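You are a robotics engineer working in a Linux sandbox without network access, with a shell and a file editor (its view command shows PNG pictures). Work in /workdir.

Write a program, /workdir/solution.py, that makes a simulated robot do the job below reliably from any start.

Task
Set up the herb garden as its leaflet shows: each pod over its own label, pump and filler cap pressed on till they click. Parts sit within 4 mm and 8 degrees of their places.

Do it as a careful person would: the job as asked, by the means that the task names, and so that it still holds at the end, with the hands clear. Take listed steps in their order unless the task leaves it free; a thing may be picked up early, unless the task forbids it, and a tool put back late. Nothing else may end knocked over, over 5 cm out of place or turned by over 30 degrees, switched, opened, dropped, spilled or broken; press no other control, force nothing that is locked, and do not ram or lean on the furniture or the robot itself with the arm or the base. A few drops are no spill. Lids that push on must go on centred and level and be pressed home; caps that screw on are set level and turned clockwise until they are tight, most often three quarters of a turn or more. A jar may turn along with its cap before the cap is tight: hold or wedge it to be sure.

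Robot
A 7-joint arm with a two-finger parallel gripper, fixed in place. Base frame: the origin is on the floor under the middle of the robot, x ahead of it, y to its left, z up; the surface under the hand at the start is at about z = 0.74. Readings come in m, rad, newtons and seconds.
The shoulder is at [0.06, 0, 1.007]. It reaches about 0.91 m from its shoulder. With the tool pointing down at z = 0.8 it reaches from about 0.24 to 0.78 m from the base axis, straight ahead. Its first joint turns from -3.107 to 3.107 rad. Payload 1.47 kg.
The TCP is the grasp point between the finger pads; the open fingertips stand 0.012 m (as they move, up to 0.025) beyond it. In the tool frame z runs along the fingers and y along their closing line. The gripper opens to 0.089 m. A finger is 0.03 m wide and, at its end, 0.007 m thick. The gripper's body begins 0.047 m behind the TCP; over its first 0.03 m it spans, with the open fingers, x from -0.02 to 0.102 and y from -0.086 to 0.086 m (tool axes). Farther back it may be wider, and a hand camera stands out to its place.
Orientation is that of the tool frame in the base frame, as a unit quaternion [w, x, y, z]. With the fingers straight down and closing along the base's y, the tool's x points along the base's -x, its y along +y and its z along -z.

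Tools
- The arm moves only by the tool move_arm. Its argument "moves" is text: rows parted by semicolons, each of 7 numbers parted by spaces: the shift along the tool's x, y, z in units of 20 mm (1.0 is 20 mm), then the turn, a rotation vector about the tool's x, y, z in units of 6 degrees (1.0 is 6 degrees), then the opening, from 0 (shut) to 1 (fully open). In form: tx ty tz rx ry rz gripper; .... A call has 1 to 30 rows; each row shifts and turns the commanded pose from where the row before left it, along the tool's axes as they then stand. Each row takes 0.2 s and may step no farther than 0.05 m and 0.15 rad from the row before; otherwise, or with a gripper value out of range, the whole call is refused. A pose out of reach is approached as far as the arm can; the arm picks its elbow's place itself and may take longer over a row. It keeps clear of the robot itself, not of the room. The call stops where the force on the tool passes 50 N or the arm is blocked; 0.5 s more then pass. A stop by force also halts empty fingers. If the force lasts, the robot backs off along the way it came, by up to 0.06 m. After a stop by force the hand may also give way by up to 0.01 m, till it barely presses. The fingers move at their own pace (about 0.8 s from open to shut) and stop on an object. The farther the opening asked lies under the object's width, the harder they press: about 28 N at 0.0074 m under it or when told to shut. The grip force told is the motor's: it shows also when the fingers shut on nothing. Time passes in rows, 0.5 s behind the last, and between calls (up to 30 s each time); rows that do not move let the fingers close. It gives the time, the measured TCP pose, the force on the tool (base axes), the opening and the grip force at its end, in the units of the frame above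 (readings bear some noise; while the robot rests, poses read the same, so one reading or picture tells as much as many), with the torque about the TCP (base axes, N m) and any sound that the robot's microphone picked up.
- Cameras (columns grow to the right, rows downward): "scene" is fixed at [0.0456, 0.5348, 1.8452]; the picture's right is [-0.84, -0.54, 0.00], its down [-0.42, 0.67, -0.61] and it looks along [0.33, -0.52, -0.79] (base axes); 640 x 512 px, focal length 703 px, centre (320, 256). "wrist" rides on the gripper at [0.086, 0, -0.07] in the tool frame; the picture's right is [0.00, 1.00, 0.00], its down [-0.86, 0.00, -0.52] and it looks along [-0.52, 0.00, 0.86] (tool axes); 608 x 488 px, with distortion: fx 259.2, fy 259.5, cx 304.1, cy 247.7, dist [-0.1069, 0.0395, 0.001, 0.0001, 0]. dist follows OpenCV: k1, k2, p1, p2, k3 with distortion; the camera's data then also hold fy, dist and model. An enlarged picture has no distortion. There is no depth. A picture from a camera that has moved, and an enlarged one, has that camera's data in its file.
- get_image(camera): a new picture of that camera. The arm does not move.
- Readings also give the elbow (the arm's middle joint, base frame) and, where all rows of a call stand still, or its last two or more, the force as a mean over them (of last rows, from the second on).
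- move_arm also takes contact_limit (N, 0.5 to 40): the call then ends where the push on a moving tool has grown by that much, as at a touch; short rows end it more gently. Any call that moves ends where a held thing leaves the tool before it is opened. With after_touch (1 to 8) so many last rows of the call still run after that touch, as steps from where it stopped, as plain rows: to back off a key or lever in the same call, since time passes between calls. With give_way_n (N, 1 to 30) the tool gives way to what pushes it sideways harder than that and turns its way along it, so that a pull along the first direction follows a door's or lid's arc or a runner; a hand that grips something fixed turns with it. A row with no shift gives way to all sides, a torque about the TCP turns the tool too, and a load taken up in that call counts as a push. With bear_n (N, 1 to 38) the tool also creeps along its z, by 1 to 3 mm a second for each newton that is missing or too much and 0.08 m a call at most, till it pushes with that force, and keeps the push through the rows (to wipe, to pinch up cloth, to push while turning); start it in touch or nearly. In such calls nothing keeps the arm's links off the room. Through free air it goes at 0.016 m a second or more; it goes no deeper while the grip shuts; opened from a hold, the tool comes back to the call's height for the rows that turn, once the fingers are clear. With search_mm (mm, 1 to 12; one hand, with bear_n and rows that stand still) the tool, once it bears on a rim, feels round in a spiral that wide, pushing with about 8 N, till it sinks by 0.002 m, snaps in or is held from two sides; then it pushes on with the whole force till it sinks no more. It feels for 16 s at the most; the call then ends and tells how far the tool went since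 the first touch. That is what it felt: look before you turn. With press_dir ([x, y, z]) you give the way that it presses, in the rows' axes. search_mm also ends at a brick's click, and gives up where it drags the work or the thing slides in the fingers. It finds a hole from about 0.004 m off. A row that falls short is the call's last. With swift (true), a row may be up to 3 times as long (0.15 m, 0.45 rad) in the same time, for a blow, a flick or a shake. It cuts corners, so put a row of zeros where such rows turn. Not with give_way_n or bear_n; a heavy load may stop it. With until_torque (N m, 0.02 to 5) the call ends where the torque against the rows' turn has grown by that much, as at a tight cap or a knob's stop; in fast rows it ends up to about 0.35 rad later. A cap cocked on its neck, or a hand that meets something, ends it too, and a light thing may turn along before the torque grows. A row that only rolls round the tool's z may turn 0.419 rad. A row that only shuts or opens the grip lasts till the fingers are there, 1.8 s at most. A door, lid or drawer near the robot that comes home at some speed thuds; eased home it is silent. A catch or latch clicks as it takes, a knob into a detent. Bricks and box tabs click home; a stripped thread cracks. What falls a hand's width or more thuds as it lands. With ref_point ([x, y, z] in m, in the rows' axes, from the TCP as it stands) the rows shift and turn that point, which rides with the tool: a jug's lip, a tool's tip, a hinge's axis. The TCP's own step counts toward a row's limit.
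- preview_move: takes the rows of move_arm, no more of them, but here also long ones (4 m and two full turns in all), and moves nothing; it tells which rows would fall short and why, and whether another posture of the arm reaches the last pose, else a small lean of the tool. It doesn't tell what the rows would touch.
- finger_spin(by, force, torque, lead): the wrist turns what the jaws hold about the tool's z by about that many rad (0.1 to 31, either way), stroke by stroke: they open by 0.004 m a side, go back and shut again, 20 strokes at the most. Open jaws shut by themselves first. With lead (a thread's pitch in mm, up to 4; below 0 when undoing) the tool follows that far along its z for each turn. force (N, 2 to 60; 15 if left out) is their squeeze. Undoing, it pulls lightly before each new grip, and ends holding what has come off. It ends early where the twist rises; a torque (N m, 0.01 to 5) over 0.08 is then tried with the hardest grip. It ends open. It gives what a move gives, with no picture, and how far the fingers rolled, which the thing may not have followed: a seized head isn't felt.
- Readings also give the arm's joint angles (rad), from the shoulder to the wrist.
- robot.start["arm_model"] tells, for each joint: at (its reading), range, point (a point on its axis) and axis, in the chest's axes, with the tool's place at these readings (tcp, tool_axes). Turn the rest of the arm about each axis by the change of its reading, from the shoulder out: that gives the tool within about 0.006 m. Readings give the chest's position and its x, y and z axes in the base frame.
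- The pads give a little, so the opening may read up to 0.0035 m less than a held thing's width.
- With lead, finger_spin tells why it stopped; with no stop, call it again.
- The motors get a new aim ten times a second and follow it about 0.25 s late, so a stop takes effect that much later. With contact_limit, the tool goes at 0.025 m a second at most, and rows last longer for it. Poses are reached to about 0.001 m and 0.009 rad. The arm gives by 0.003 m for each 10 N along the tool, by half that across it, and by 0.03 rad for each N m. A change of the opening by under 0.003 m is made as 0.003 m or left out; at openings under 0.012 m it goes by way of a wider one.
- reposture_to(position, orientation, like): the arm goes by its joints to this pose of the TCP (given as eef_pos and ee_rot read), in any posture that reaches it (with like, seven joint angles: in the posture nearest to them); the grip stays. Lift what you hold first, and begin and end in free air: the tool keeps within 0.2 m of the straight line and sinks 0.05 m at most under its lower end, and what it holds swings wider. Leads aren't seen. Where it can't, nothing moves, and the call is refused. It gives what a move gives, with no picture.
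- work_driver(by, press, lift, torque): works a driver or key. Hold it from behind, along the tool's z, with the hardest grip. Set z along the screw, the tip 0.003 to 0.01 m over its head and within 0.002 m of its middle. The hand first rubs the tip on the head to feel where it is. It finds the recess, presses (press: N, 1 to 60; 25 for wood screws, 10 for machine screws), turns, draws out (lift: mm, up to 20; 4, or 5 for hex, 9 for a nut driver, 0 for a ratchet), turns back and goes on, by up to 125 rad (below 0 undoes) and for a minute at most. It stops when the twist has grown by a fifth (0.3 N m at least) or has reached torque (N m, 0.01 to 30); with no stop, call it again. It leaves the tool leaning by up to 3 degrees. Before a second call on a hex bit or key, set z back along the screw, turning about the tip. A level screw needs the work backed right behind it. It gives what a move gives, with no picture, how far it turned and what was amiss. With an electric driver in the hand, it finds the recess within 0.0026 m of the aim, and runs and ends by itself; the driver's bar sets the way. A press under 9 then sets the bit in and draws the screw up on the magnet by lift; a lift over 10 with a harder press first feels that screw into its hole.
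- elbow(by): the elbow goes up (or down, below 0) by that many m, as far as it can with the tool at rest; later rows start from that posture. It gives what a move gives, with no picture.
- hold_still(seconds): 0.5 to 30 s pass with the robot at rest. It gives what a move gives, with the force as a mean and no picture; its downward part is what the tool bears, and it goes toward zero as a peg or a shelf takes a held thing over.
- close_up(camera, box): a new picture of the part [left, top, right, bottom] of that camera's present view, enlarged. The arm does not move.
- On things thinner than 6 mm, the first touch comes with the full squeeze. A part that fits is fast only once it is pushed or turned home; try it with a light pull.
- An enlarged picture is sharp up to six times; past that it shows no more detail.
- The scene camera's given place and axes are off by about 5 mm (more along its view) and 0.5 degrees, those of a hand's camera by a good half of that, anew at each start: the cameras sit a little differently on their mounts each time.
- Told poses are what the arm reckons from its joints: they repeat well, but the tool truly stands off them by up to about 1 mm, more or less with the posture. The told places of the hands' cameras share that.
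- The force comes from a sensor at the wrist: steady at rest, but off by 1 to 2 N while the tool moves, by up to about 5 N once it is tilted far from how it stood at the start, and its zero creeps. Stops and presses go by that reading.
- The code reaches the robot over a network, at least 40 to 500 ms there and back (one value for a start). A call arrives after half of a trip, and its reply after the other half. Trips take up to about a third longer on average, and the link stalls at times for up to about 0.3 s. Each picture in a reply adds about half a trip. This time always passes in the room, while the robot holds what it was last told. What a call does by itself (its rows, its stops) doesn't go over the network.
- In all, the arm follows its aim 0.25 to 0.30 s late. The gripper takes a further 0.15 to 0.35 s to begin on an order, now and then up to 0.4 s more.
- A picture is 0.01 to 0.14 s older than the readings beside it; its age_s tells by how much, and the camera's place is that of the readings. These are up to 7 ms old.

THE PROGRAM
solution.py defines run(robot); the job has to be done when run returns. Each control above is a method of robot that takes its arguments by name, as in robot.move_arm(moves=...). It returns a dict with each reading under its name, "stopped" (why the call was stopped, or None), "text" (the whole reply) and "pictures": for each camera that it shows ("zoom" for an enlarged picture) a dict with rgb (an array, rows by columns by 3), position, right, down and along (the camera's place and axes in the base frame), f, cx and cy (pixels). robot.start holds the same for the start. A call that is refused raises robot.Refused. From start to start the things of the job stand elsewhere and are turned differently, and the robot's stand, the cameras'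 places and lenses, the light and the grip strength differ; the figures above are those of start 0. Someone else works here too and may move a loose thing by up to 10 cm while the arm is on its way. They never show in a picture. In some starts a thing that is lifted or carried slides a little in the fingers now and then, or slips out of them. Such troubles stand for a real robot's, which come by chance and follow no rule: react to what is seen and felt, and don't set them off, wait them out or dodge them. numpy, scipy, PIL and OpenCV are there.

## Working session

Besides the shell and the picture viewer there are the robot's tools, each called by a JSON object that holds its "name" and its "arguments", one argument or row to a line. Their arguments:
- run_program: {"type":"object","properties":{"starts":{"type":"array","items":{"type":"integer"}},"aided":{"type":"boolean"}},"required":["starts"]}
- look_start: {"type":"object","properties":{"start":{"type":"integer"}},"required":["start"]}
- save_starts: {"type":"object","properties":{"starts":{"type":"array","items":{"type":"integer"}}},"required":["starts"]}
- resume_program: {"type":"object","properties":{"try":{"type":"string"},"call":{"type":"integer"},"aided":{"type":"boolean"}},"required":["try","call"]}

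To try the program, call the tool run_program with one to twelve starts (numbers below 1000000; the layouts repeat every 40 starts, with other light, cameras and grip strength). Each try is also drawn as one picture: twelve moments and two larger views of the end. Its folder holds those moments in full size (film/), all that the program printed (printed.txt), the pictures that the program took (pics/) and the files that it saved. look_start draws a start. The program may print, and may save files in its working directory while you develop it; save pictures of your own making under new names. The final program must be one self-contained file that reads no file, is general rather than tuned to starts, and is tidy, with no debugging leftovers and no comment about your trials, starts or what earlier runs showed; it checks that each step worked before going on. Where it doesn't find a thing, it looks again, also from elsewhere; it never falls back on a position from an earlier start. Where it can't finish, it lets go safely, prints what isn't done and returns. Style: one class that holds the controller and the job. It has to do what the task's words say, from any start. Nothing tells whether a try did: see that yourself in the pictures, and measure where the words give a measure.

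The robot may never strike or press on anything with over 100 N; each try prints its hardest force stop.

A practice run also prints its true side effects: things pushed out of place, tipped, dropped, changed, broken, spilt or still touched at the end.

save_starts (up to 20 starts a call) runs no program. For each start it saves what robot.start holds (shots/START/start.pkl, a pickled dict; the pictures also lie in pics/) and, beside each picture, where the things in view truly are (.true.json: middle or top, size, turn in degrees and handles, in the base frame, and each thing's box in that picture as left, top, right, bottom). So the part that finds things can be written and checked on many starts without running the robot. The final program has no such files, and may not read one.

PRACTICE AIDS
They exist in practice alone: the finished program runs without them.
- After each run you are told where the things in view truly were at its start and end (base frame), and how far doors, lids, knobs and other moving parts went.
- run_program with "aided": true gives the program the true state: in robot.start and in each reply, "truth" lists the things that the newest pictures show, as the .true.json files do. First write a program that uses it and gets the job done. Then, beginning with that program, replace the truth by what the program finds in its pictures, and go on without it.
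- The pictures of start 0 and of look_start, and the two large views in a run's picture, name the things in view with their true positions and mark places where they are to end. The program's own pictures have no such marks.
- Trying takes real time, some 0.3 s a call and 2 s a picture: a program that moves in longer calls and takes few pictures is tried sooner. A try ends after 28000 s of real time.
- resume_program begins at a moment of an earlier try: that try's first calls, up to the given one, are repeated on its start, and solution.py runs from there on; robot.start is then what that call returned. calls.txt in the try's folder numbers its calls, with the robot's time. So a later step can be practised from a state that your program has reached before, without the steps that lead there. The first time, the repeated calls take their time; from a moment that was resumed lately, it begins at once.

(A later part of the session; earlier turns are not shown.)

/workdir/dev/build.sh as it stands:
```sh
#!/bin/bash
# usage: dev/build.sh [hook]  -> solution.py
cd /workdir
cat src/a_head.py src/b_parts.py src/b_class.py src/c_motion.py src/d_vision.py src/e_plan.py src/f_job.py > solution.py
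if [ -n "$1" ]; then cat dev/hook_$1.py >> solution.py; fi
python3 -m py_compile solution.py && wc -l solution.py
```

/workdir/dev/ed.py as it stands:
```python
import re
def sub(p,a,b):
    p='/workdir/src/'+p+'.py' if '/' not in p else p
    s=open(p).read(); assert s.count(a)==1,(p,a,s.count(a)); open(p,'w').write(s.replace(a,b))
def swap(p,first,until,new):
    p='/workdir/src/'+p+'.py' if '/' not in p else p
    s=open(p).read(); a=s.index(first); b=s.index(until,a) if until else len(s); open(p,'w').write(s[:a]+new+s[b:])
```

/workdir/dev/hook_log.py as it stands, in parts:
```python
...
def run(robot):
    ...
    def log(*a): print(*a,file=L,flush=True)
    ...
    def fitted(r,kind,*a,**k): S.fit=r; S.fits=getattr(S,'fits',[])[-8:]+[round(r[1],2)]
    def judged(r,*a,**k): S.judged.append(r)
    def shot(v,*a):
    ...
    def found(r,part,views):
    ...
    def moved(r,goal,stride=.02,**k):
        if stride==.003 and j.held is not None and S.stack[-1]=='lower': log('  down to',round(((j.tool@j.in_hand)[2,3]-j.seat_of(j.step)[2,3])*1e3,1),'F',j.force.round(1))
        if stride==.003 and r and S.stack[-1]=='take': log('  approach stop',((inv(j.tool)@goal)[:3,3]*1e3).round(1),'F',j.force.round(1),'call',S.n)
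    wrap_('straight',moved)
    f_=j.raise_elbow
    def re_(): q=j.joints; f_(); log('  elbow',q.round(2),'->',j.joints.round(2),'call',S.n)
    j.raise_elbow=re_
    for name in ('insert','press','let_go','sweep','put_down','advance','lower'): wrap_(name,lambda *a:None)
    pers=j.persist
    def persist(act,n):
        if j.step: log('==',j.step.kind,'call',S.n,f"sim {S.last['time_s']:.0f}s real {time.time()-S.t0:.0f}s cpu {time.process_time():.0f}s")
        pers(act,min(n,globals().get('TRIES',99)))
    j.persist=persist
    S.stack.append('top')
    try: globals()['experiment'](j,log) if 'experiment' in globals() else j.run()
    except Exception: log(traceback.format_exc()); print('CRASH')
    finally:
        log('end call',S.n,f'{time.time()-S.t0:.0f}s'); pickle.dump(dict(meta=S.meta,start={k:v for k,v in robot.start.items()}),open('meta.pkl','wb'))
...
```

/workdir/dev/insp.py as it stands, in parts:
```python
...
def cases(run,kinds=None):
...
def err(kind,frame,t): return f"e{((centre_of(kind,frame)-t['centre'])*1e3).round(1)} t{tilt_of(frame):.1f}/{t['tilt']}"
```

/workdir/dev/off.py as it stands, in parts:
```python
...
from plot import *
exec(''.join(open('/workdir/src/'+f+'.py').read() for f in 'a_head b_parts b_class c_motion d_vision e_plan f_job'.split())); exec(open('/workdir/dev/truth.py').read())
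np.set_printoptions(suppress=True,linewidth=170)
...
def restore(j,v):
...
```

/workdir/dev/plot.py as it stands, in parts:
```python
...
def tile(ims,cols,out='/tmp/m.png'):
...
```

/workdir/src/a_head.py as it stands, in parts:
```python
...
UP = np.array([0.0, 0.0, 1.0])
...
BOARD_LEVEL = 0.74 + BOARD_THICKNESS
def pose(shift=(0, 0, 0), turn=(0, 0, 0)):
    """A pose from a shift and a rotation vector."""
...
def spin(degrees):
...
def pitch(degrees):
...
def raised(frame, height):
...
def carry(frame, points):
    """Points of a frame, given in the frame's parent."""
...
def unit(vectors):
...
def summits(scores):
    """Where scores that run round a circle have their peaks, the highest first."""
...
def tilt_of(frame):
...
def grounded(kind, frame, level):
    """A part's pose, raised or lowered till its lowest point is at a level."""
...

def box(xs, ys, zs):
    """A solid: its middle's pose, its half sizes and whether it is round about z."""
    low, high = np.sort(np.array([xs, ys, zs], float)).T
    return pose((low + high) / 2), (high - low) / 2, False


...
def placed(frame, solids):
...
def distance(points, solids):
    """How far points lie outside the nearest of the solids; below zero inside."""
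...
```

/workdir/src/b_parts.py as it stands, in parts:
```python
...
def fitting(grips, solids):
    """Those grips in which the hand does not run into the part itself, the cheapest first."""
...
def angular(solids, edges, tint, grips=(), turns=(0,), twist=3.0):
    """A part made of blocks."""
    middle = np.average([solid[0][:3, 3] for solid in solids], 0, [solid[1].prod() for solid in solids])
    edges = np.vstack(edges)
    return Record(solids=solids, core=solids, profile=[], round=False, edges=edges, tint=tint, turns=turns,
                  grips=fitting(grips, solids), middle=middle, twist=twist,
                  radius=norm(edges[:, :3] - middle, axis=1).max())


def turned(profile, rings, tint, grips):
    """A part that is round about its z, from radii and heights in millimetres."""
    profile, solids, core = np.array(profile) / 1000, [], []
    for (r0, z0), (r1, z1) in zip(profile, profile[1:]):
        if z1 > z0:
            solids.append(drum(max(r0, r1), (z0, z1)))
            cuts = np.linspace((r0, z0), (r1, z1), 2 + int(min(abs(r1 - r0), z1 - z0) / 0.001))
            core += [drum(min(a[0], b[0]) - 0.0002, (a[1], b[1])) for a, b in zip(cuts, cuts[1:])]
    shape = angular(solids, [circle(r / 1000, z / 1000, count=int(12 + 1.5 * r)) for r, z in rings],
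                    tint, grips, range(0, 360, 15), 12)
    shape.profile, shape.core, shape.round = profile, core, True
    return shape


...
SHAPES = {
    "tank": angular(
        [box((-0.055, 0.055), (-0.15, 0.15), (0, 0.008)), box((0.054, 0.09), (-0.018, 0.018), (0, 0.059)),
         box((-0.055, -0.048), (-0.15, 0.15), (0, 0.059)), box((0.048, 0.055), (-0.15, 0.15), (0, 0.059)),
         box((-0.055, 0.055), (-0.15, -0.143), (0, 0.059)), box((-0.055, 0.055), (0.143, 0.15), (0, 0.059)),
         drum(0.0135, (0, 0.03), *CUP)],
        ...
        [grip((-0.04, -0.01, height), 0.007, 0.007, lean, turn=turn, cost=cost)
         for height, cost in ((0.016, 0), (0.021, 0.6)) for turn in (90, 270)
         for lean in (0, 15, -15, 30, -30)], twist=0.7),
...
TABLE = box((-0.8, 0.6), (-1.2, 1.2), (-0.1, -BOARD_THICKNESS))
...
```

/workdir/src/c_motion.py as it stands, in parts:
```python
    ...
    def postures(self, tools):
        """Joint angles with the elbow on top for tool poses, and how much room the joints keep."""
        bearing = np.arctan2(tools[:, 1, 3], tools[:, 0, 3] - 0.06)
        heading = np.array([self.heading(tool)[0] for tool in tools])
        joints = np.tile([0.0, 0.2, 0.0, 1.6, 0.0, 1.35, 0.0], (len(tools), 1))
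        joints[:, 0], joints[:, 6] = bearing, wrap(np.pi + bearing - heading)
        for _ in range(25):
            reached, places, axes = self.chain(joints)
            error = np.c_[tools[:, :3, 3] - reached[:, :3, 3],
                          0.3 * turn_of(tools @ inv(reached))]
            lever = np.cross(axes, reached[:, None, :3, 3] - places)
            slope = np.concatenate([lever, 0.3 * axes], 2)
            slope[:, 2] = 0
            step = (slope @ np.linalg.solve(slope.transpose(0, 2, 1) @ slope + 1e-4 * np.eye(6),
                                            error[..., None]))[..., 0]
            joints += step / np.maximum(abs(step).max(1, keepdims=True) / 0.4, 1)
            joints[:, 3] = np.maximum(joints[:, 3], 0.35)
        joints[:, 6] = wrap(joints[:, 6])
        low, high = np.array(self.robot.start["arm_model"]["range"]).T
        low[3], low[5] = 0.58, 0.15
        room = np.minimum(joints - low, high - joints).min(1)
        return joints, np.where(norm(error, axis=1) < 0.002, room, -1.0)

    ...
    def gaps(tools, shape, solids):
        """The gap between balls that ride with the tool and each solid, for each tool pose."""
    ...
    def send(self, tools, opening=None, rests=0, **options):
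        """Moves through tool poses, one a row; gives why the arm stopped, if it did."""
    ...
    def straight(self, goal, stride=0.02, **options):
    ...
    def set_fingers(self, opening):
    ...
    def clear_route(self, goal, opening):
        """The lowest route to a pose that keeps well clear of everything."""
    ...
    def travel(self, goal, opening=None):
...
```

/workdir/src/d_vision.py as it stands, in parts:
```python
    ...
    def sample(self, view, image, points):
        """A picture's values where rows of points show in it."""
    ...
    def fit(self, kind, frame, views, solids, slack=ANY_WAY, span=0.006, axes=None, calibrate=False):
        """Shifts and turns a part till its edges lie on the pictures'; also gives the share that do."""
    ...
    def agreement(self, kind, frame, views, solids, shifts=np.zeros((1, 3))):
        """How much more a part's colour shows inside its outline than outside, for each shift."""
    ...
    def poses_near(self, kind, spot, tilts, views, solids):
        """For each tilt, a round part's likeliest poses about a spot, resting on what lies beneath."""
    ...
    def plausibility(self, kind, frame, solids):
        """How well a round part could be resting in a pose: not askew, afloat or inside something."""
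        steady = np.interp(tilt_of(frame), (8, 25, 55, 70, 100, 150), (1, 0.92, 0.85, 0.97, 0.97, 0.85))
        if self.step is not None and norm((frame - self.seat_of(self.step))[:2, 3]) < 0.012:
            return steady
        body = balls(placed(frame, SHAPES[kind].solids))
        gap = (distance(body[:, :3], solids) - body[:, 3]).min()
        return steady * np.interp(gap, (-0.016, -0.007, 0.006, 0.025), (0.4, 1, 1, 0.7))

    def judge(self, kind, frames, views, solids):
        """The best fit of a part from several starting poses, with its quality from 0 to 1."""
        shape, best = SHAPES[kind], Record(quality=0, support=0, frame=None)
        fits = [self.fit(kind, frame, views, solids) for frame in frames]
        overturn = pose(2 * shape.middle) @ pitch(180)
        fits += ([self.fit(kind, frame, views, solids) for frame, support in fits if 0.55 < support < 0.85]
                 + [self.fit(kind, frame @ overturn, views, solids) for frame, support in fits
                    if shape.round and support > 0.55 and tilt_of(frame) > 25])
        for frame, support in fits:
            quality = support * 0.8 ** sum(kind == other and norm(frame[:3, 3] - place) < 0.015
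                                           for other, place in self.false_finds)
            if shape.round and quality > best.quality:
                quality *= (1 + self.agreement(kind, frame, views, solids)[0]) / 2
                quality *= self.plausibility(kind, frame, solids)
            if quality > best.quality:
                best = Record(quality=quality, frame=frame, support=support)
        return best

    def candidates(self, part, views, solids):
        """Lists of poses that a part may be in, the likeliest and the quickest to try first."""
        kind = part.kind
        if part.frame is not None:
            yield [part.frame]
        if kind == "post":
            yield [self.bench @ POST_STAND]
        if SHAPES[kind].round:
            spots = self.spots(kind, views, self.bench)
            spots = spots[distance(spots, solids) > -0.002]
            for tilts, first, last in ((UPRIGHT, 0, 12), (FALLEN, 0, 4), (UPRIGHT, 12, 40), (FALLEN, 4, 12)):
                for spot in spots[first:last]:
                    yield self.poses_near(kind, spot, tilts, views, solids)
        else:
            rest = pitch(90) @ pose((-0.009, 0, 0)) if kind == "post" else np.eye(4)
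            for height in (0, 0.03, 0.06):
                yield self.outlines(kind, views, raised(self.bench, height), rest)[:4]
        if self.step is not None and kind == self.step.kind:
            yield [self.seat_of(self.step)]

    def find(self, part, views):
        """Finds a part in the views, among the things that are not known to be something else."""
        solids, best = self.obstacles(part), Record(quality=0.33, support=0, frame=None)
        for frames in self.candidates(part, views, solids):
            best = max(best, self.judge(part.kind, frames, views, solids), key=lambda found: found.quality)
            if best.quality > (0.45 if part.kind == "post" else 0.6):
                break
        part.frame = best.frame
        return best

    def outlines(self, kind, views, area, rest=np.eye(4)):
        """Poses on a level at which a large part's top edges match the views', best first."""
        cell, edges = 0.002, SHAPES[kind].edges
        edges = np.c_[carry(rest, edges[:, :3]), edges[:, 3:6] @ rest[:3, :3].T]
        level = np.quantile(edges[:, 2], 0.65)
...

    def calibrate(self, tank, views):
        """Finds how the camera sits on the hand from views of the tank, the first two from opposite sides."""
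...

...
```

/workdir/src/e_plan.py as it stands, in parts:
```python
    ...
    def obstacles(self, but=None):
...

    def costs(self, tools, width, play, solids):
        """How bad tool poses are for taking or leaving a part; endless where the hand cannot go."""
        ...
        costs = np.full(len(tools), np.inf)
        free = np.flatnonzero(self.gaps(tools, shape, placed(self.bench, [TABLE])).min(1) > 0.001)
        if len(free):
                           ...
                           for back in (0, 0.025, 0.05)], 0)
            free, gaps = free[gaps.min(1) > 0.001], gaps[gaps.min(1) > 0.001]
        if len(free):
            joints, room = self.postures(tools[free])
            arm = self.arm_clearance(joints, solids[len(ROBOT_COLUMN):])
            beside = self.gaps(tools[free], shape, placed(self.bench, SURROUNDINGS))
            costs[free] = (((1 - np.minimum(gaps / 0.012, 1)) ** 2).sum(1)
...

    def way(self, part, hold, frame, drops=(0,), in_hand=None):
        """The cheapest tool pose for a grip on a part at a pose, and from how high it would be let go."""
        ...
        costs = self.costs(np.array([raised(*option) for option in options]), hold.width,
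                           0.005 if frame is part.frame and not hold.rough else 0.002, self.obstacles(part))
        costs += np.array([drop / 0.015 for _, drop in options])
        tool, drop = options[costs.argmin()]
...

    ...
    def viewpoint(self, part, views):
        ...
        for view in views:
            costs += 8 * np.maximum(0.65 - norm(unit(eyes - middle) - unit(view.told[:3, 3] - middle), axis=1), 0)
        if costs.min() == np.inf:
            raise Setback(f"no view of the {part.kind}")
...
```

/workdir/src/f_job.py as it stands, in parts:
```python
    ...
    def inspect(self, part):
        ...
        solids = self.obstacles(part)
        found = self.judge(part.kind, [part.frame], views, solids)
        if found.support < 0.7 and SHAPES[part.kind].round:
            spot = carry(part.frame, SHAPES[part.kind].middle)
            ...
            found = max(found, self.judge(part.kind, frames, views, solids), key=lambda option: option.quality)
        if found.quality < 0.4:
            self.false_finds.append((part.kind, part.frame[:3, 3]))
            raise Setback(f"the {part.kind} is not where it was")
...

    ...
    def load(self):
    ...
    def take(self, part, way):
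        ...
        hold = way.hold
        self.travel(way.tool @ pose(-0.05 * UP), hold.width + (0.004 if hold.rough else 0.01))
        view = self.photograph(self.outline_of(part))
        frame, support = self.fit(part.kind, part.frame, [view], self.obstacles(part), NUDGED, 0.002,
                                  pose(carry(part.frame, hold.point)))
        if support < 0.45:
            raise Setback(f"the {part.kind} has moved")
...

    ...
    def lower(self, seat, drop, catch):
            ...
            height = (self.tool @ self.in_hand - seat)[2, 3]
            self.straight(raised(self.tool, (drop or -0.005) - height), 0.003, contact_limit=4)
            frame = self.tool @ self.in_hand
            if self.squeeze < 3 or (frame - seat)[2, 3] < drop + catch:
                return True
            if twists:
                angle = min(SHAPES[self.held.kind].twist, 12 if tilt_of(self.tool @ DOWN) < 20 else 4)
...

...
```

```bash
cd /workdir; cp -r src /tmp/src_024; cat > /tmp/e1.py <<'E'
exec(open('/workdir/dev/ed.py').read())
sub('b_parts','''    return Record(solids=solids, core=solids, profile=[], round=False, edges=edges, tint=tint, turns=turns,
                  grips=fitting(grips, solids), middle=middle, twist=twist,
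                  radius=norm(edges[:, :3] - middle, axis=1).max())''',
'''    return Record(solids=solids, core=solids, profile=[], round=False, edges=edges, tint=tint, turns=turns,
                  grips=fitting(grips, solids), middle=middle, twist=twist,
                  radius=norm(edges[:, :3] - middle, axis=1).max(),
                  long_axes=np.eye(3)[:, [edges[:, :3].std(0).argmax()]])''')
sub('b_parts','''    shape.profile, shape.core, shape.round = profile, core, True''','''    shape.profile, shape.core, shape.round, shape.long_axes = profile, core, True, np.eye(3)''')
sub('b_parts','''((0.016, 0), (0.021, 0.6))''','''((0.017, 0), (0.021, 0.6))''')
sub('c_motion','''low[3], low[5] = 0.58, 0.15''','''low[1], low[3], low[5] = -0.75, 0.58, 0.15''')
# judging
sub('d_vision','''    def judge(self, kind, frames, views, solids):''','''    def judge(self, kind, frames, views, solids, spans=(0.006,)):''')
sub('d_vision','''        fits = [self.fit(kind, frame, views, solids) for frame in frames]
''','''        fits = [self.fit(kind, frame, views, solids, span=span) for frame in frames for span in spans]
''')
sub('d_vision','''            quality = support * 0.8 ** sum(kind == other and norm(frame[:3, 3] - place) < 0.015
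                                           for other, place in self.false_finds)
            if shape.round and quality > best.quality:
                quality *= (1 + self.agreement(kind, frame, views, solids)[0]) / 2
                quality *= self.plausibility(kind, frame, solids)
''','''            quality = support * 0.8 ** sum(kind == other and norm(carry(frame, shape.middle) - place) < 0.6 * shape.radius
                                           for other, place in self.false_finds)
            if quality > best.quality and (shape.round or tilt_of(frame) > 12):
                quality *= (1 + self.agreement(kind, frame, views, solids)[0]) / 2 if shape.round else 0.9
                quality *= self.plausibility(kind, frame, solids)
''')
sub('d_vision','''"""How well a round part could''','''"""How well a part could''')
sub('d_vision','''            rest = pitch(90) @ pose((-0.009, 0, 0)) if kind == "post" else np.eye(4)
            for height in (0, 0.03, 0.06):
                yield self.outlines(kind, views, raised(self.bench, height), rest)[:4]
''','''            flat = pitch(90 if kind == "post" else 0)
            rests = [grounded(kind, flat, height) for height in (0, 0.03, 0.06, 0.09)]
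            rests += [grounded(kind, pitch(tilt) @ spin(side) @ flat, 0) for tilt in (14, 28, 42)
                      for side in ((0,) if kind == "post" else (0, 90, 180, 270))]
            for rest in rests:
                yield self.outlines(kind, views, self.bench, rest)[:4]
''')
sub('d_vision','''(0.45 if part.kind == "post" else 0.6)''','''(0.6 if SHAPES[part.kind].round else 0.7)''')
swap('d_vision','    def outlines(','    def calibrate(','''    def edge_plan(self, views, grid):
        """The edges that the views show on a level grid, as complex numbers at twice their angle."""
        field, voters = 0, 0.5
        for view in views:
            plan = cv2.GaussianBlur(np.log(self.sample(view, view.rgb, grid) + 20), (0, 0), 0.6)
            along_x, along_y = np.gradient(plan, axis=(0, 1))
            doubled = ((along_x + 1j * along_y) ** 2).mean(2)
            pixels = self.pixels(view, grid)
            inside = ((pixels > 0) & (pixels < view.rgb.shape[1::-1])).all(-1)
            field, voters = field + inside * doubled / (abs(doubled) + 0.03 ** 2), voters + inside
        return gaussian_filter(field / voters, 0.7).astype(np.complex64)

    def outlines(self, kind, views, area, rest=np.eye(4)):
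        """Where a large part, shifted and turned from a rest on an area, matches the views; best first."""
        cell, edges = 0.002, SHAPES[kind].edges
        places, directions = carry(rest, edges[:, :3]), edges[:, 3:6] @ rest[:3, :3].T
        grid = carry(area, np.mgrid[-0.45:0.3495:cell, -0.64:0.6395:cell, 0:1][..., 0].transpose(1, 2, 0))
        storeys = np.round(places[:, 2] / 0.009)
        layers = [storeys == storey for storey in np.unique(storeys)]
        spectra = [fft2(self.edge_plan(views, grid + np.median(places[layer, 2]) * UP)) for layer in layers]
        merits, frames = [], []
        for yaw in range(0, 360, 3):
            cells = np.round(carry(spin(yaw), places)[:, :2] / cell).astype(int)
            doubled, matches = -(carry(spin(yaw), directions) @ (1, 1j, 0)) ** 2, 0
            for layer, spectrum in zip(layers, spectra):
                pattern = np.zeros_like(spectrum)
                np.add.at(pattern, tuple(cells[layer].T), doubled[layer])
                matches += spectrum * fft2(pattern).conj()
            scores = ifft2(matches).real
            best = np.unravel_index(scores.argmax(), scores.shape)
            merits.append(scores[best])
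            frames.append(pose(grid[best] - area[:3, 3]) @ area @ spin(yaw) @ rest)
        return [frames[peak] for peak in summits(np.array(merits))]

''')
# planning
sub('e_plan','''    def costs(self, tools, width, play, solids):''','''    def costs(self, tools, width, play, solids, least=0.001):''')
sub('e_plan','''placed(self.bench, [TABLE])).min(1) > 0.001)''','''placed(self.bench, [TABLE])).min(1) > least)''')
sub('e_plan','''free, gaps = free[gaps.min(1) > 0.001], gaps[gaps.min(1) > 0.001]''','''free, gaps = free[gaps.min(1) > least], gaps[gaps.min(1) > least]''')
sub('e_plan','''            joints, room = self.postures(tools[free])
''','''            joints, room = self.postures(tools[free])
            room = np.minimum(room, self.postures(tools[free] @ pose(-0.05 * UP))[1] + 0.05)
''')
sub('e_plan','''self.obstacles(part))
        costs += np.array([drop''','''self.obstacles(part),
                           0.001 if in_hand is None else -0.001)
        costs += np.array([drop''')
sub('e_plan','''            costs += 8 * np.maximum(0.65 - norm(unit(eyes - middle) - unit(view.told[:3, 3] - middle), axis=1), 0)
''','''            parallax = np.cross(unit(eyes - middle), unit(view.told[:3, 3] - middle)) @ part.frame[:3, :3]
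            costs += 8 * np.maximum(0.6 - norm(parallax @ shape.long_axes, axis=1), 0)
''')
sub('f_job','''        found = self.judge(part.kind, [part.frame], views, solids)
        if found.support < 0.7 and''','''        found = self.judge(part.kind, [part.frame], views, solids, (0.0025, 0.006))
        if found.support < 0.8 and''')
sub('f_job','''        if found.quality < 0.4:
            self.false_finds.append((part.kind, part.frame[:3, 3]))''','''        if found.support < 0.64 or found.quality < 0.33:
            self.false_finds.append((part.kind, carry(part.frame, SHAPES[part.kind].middle)))''')
sub('f_job','''        self.travel(way.tool @ pose(-0.05 * UP), hold.width + (0.004 if hold.rough else 0.01))
''','''        self.bumps.append(way.tool)
        self.travel(way.tool @ pose(-0.05 * UP), hold.width + (0.004 if hold.rough else 0.01))
        self.bumps.pop()
''')
sub('f_job','''            self.straight(raised(self.tool, (drop or -0.005) - height), 0.003, contact_limit=4)
            frame = self.tool @ self.in_hand
            if self.squeeze < 3 or (frame - seat)[2, 3] < drop + catch:
                return True
''','''            touched = self.straight(raised(self.tool, (drop or -0.008) - height), 0.003, contact_limit=4)
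            frame = self.tool @ self.in_hand
            if self.squeeze < 3 or (frame - seat)[2, 3] < drop + catch:
                return bool(self.squeeze < 3 or touched or drop)
''')
E
python /tmp/e1.py; sed -i 's/def judged(r,\*a,\*\*k)/def judged(r,*a,**k)/' dev/hook_log.py; (python dev/det.py "" 024_start0 024_start7 024_start9 024_start11 024_start14 024_start16 > /tmp/d1.txt 2>&1 &); python dev/det.py "" 024_start17 024_start18 024_start19 024_start42 024_start50 024_start6; sleep 20; cat /tmp/d1.txt
```

```text
024_start17 14s
024_start18 cap[1mm t30/24 s0.72 q0.60] dill[1mm t1/0 s0.83 q0.58] 54s
024_start19 dome[1mm t1/0 s0.73 q0.60] dome[2mm t1/0 s0.73 q0.59] 76s
024_start42 dill[2mm t3/0 s0.69 q0.44] 33s
024_start50 12s
024_start6 dill[0mm t0/0 s0.75 q0.53] 35s
024_start0 dill[2mm t1/0 s0.75 q0.52] dome[1mm t14/13 s0.73 q0.59] 67s
024_start7 dill[2mm t0/0 s0.80 q0.59] 33s
024_start9 CAP[3mm t34/19 s0.75 q0.62] dill[2mm t0/0 s0.82 q0.58] dome[2mm t0/0 s0.75 q0.59] 69s
```

```bash
cd /workdir; cat /tmp/d1.txt | tail -3; cat > /tmp/t42.py <<'E'
exec(open('/workdir/dev/insp.py').read())
j,V=load('024_start18',lambda m:422<m['call']<447 and 'sweep' in m['tag']); print(len(V))
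restore(j,V[-1]); j.leaflet=V[-1].m['leaflet']
t=[t for v in V for t in v.m['truth'] if t['name']=='lamp post'][0]
part=[p for p in j.parts if p.kind=='post'][0]; solids=j.obstacles(part); t0=time.time()
for frames in j.candidates(part,V,solids):
    r=j.judge('post',frames,V,solids); print(f'{time.time()-t0:.0f}s q{r.quality:.2f} s{r.support:.2f}',r.frame is not None and err('post',r.frame,t),[err('post',f,t) for f in frames[:1]])
E
python /tmp/t42.py & python dev/det.py "" 0 1 2 3 4 5 8 10 12 13 15; wait
```

```text
024_start0 dill[2mm t1/0 s0.75 q0.52] dome[1mm t14/13 s0.73 q0.59] 67s
024_start7 dill[2mm t0/0 s0.80 q0.59] 33s
024_start9 CAP[3mm t34/19 s0.75 q0.62] dill[2mm t0/0 s0.82 q0.58] dome[2mm t0/0 s0.75 q0.59] 69s
10
0s q0.34 s0.34 e[ -5.4 -47.8  66.9] t7.0/59 ['e[ -4.2 -51.   65.3] t7.6/59']
0s q0.37 s0.37 e[-176.4 -239.3   44.7] t2.6/59 ['e[-178.1 -241.6   39. ] t0.0/59']
4s q0.49 s0.56 e[-201.4  379.   -46.5] t88.2/59 ['e[-101.2  682.9  -46.8] t90.0/59']
7s q0.60 s0.70 e[-114.7   16.7  -16. ] t96.0/59 ['e[-186.5  374.5  -16.8] t90.0/59']
9s q0.31 s0.53 e[-121.8  -96.7    5.6] t94.7/59 ['e[-119.9   13.4   13. ] t90.0/59']
13s q0.36 s0.58 e[-8.1  9.6 46.6] t94.4/59 ['e[-4.9 15.4 43. ] t90.0/59']
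18s q0.52 s0.60 e[-109.2  680.4  -25.5] t104.8/59 ['e[-107.3  680.6  -24.5] t104.0/59']
27s q0.48 s0.58 e[-279.5  462.1  -13. ] t110.8/59 ['e[-175.8  378.1   -4.2] t118.0/59']
38s q0.47 s0.63 e[-114.3 -570.7   26.8] t145.1/59 ['e[-108.5 -585.    13. ] t132.0/59']
0 SAGE[4mm t2/0 s0.80 q0.61] dill[2mm t0/0 s0.86 q0.60] 37s
1 dill[2mm t1/0 s0.72 q0.50] BASKET[876mm t115/0 s0.67 q0.42] 43s
2 basil[2mm t0/0 s0.74 q0.59] DILL[4mm t2/0 s0.73 q0.50] dome[1mm t2/0 s0.77 q0.59] 41s
3 FLOAT[3mm t90/90 s0.91 q0.82] 13s
4 DILL[4mm t84/86 s0.90 q0.64] 9s
5 dill[2mm t2/0 s0.71 q0.50] 33s
8 CAP[4mm t1/0 s0.83 q0.75] dill[3mm t1/0 s0.81 q0.57] 21s
10 CAP[4mm t3/0 s0.78 q0.64] DILL[3mm t1/0 s0.66 q0.46] DOME[3mm t2/0 s0.79 q0.68] DOME[5mm t7/17 s0.70 q0.61] dome[2mm t2/0 s0.73 q0.56] BASKET[3mm t0/0 s0.86 q0.70] pump[3mm t1/0 s0.79 q0.51] 64s
12 basil[2mm t2/0 s0.75 q0.55] dill[0mm t0/0 s0.78 q0.60] dome[1mm t2/0 s0.76 q0.59] 43s
13 CAP[7mm t8/0 s0.78 q0.72] FLOAT[4mm t90/90 s0.93 q0.83] 11s
15 dill[1mm t1/0 s0.82 q0.56] pump[1mm t1/0 s0.90 q0.58] 31s
```

```bash
cd /workdir; cat >> dev/hook_log.py <<'E'
E
python - <<'E'
exec(open('/workdir/dev/ed.py').read())
sub('/workdir/dev/hook_log.py',"""    pers=j.persist
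""","""    DR=dict(globals().get('DROPS',{})); rng=np.random.default_rng(int(1e6*abs(robot.start['pictures']['scene']['position'][0]))); go_=j.go
    def go(goal,opening):
        if j.held is not None and 'let_go' not in S.stack and rng.random()<DR.get(j.held.kind,0):
            DR[j.held.kind]=0; route=j.clear_route(goal,opening); cut=int(rng.integers(0,len(route))); o=j.opening
            if cut: j.send(route[:cut],opening)
            j.set_fingers(j.width+.012); j.set_fingers(o); log('  DROPPED',j.held.kind,cut,len(route),j.tool[:3,3].round(3),'call',S.n); return 'left the tool'
        return go_(goal,opening)
    j.go=go
    pers=j.persist
""")
sub('d_vision','''    def outlines(self, kind, views, area, rest=np.eye(4)):''','''    def outlines(self, kind, views, area, rest=np.eye(4), solids=(), near=None):''')
sub('d_vision','''        spectra = [fft2(self.edge_plan(views, grid + np.median(places[layer, 2]) * UP)) for layer in layers]
''','''        levels = [grid + np.median(places[layer, 2]) * UP for layer in layers]
        weights = 1 if near is None else np.exp(-(norm((grid - near)[..., :2], axis=2) / 0.3) ** 4)
        spectra = [fft2(np.complex64(self.edge_plan(views, level) * weights * (distance(level, solids) > 0.003)))
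                   for level in levels]
''')
sub('d_vision','''gaussian_filter(field / voters, 0.7).astype(np.complex64)''','''gaussian_filter(field / voters, 0.7)''')
sub('d_vision','''            for rest in rests:
                yield self.outlines(kind, views, self.bench, rest)[:4]
''','''            known = [solid for solid in solids if carry(solid[0], solid[1])[2] > BOARD_LEVEL + 0.002]
            for rest in rests if part.frame is not None else ():
                yield self.outlines(kind, views, self.bench, rest, known, carry(part.frame, SHAPES[kind].middle))[:4]
            for rest in rests[:4]:
                yield self.outlines(kind, views, self.bench, rest, known)[:4]
''')
E
python /tmp/t42.py
```

```text
10
0s q0.34 s0.34 e[ -5.4 -47.8  66.9] t7.0/59 ['e[ -4.2 -51.   65.3] t7.6/59']
0s q0.37 s0.37 e[-176.4 -239.3   44.7] t2.6/59 ['e[-178.1 -241.6   39. ] t0.0/59']
5s q0.46 s0.52 e[  -3.1 -150.9  -46.9] t89.6/59 ['e[  -3.1 -148.6  -47.1] t90.0/59']
9s q0.44 s0.74 e[-125.9  -99.3  -29.8] t97.4/59 ['e[-128.  -102.6  -17. ] t90.0/59']
14s q0.46 s0.53 e[-58.2 105.3  12.6] t89.2/59 ['e[-54.8 104.3  13. ] t90.0/59']
19s q0.46 s0.53 e[-36.1   2.3  43.1] t93.5/59 ['e[-4.9 15.4 43. ] t90.0/59']
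31s q0.51 s0.60 e[ -12.  -147.1  -16.1] t105.6/59 ['e[-50.1 -35.7 -24.8] t104.0/59']
48s q0.74 s0.90 e[-0.3  0.2 -0.2] t121.3/59 ['e[ 2.1 -1.8 -4.4] t118.0/59']
70s q0.58 s0.72 e[-0.9  5.5  7.9] t127.6/59 ['e[ -61.8 -192.6   13.1] t132.0/59']
74s q0.49 s0.56 e[-201.4  379.   -46.5] t88.2/59 ['e[-101.2  682.9  -46.8] t90.0/59']
79s q0.44 s0.74 e[-125.9  -99.3  -29.8] t97.4/59 ['e[-186.5  374.5  -16.8] t90.0/59']
83s q0.33 s0.54 e[-189.3  378.8    4.5] t83.7/59 ['e[-174.6  385.5   13.2] t90.0/59']
87s q0.36 s0.58 e[-8.1  9.6 46.6] t94.4/59 ['e[-4.9 15.4 43. ] t90.0/59']
```

```bash
cd /workdir; python - <<'E'
exec(open('/workdir/dev/ed.py').read())
sub('a_head','''def box(xs, ys, zs):''','''def overturned(kind, frame):
    return frame @ pose(2 * SHAPES[kind].middle) @ pitch(180)


def box(xs, ys, zs):''')
sub('d_vision','''        overturn = pose(2 * shape.middle) @ pitch(180)
''','')
sub('d_vision','''frame @ overturn, views''','''overturned(kind, frame), views''')
sub('d_vision','''        part.frame = best.frame
        return best
''','''        if part.kind == "post" and best.frame is not None and part.frame is not None:
            best.frame = min(best.frame, overturned("post", best.frame),
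                             key=lambda frame: 1.5 * frame[2, 3] + norm((frame - part.frame)[:3, 3]))
        part.frame = best.frame
        return best
''')
E
cat > /tmp/t43.py <<'E'
exec(open('/workdir/dev/insp.py').read())
for j,part,vs,t,c in cases('024_start6',('dome',)):
    if c not in (436,483): continue
    solids=j.obstacles(part); j.step=None
    spot=carry(part.frame,SHAPES['dome'].middle); j.leaflet=vs[1].m['leaflet']
    for f in [part.frame,overturned('dome',part.frame)]+j.poses_near('dome',spot,(0,180),vs,solids):
        f,s=j.fit('dome',f,vs,solids); print(c,err('dome',f,t),f's{s:.2f} a{j.agreement("dome",f,vs,solids)[0]:.2f} p{j.plausibility("dome",f,solids):.2f}')
    tile([Image.fromarray(v.raw).resize((456,366)) for v in vs],3) if c==436 else 0
E
python /tmp/t43.py
```

```text
436 e[-0.2 -0.1  8.6] t1.9/180 s0.67 a0.87 p0.96
436 e[-0.1 -0.2 -0.4] t176.0/180 s0.76 a0.88 p0.85
436 e[-0.3 -0.2  8.6] t1.2/180 s0.71 a0.86 p0.96
436 e[-0.3 -0.3 -0.7] t179.9/180 s0.91 a0.88 p0.85
483 e[ -0.4  -2.  -13.5] t12.3/180 s0.55 a0.06 p0.53
483 e[  0.6  -2.7 -12.9] t169.6/180 s0.50 a0.13 p0.53
483 e[-8.4  2.9 -4.2] t8.5/180 s0.43 a0.11 p1.00
483 e[-0.3 -0.  -0.3] t179.8/180 s0.91 a0.20 p0.85
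```

```bash
cd /workdir; dev/build.sh log; echo "DROPS=dict(deck=.5,post=.7,lamp=.9,float=.4,cap=.4,pump=.3,basil=.2,sage=.2,dill=.2,basket=.12,dome=.12); TRIES=12" >> solution.py; python -c "import solution"
```

```text
1400 solution.py
```

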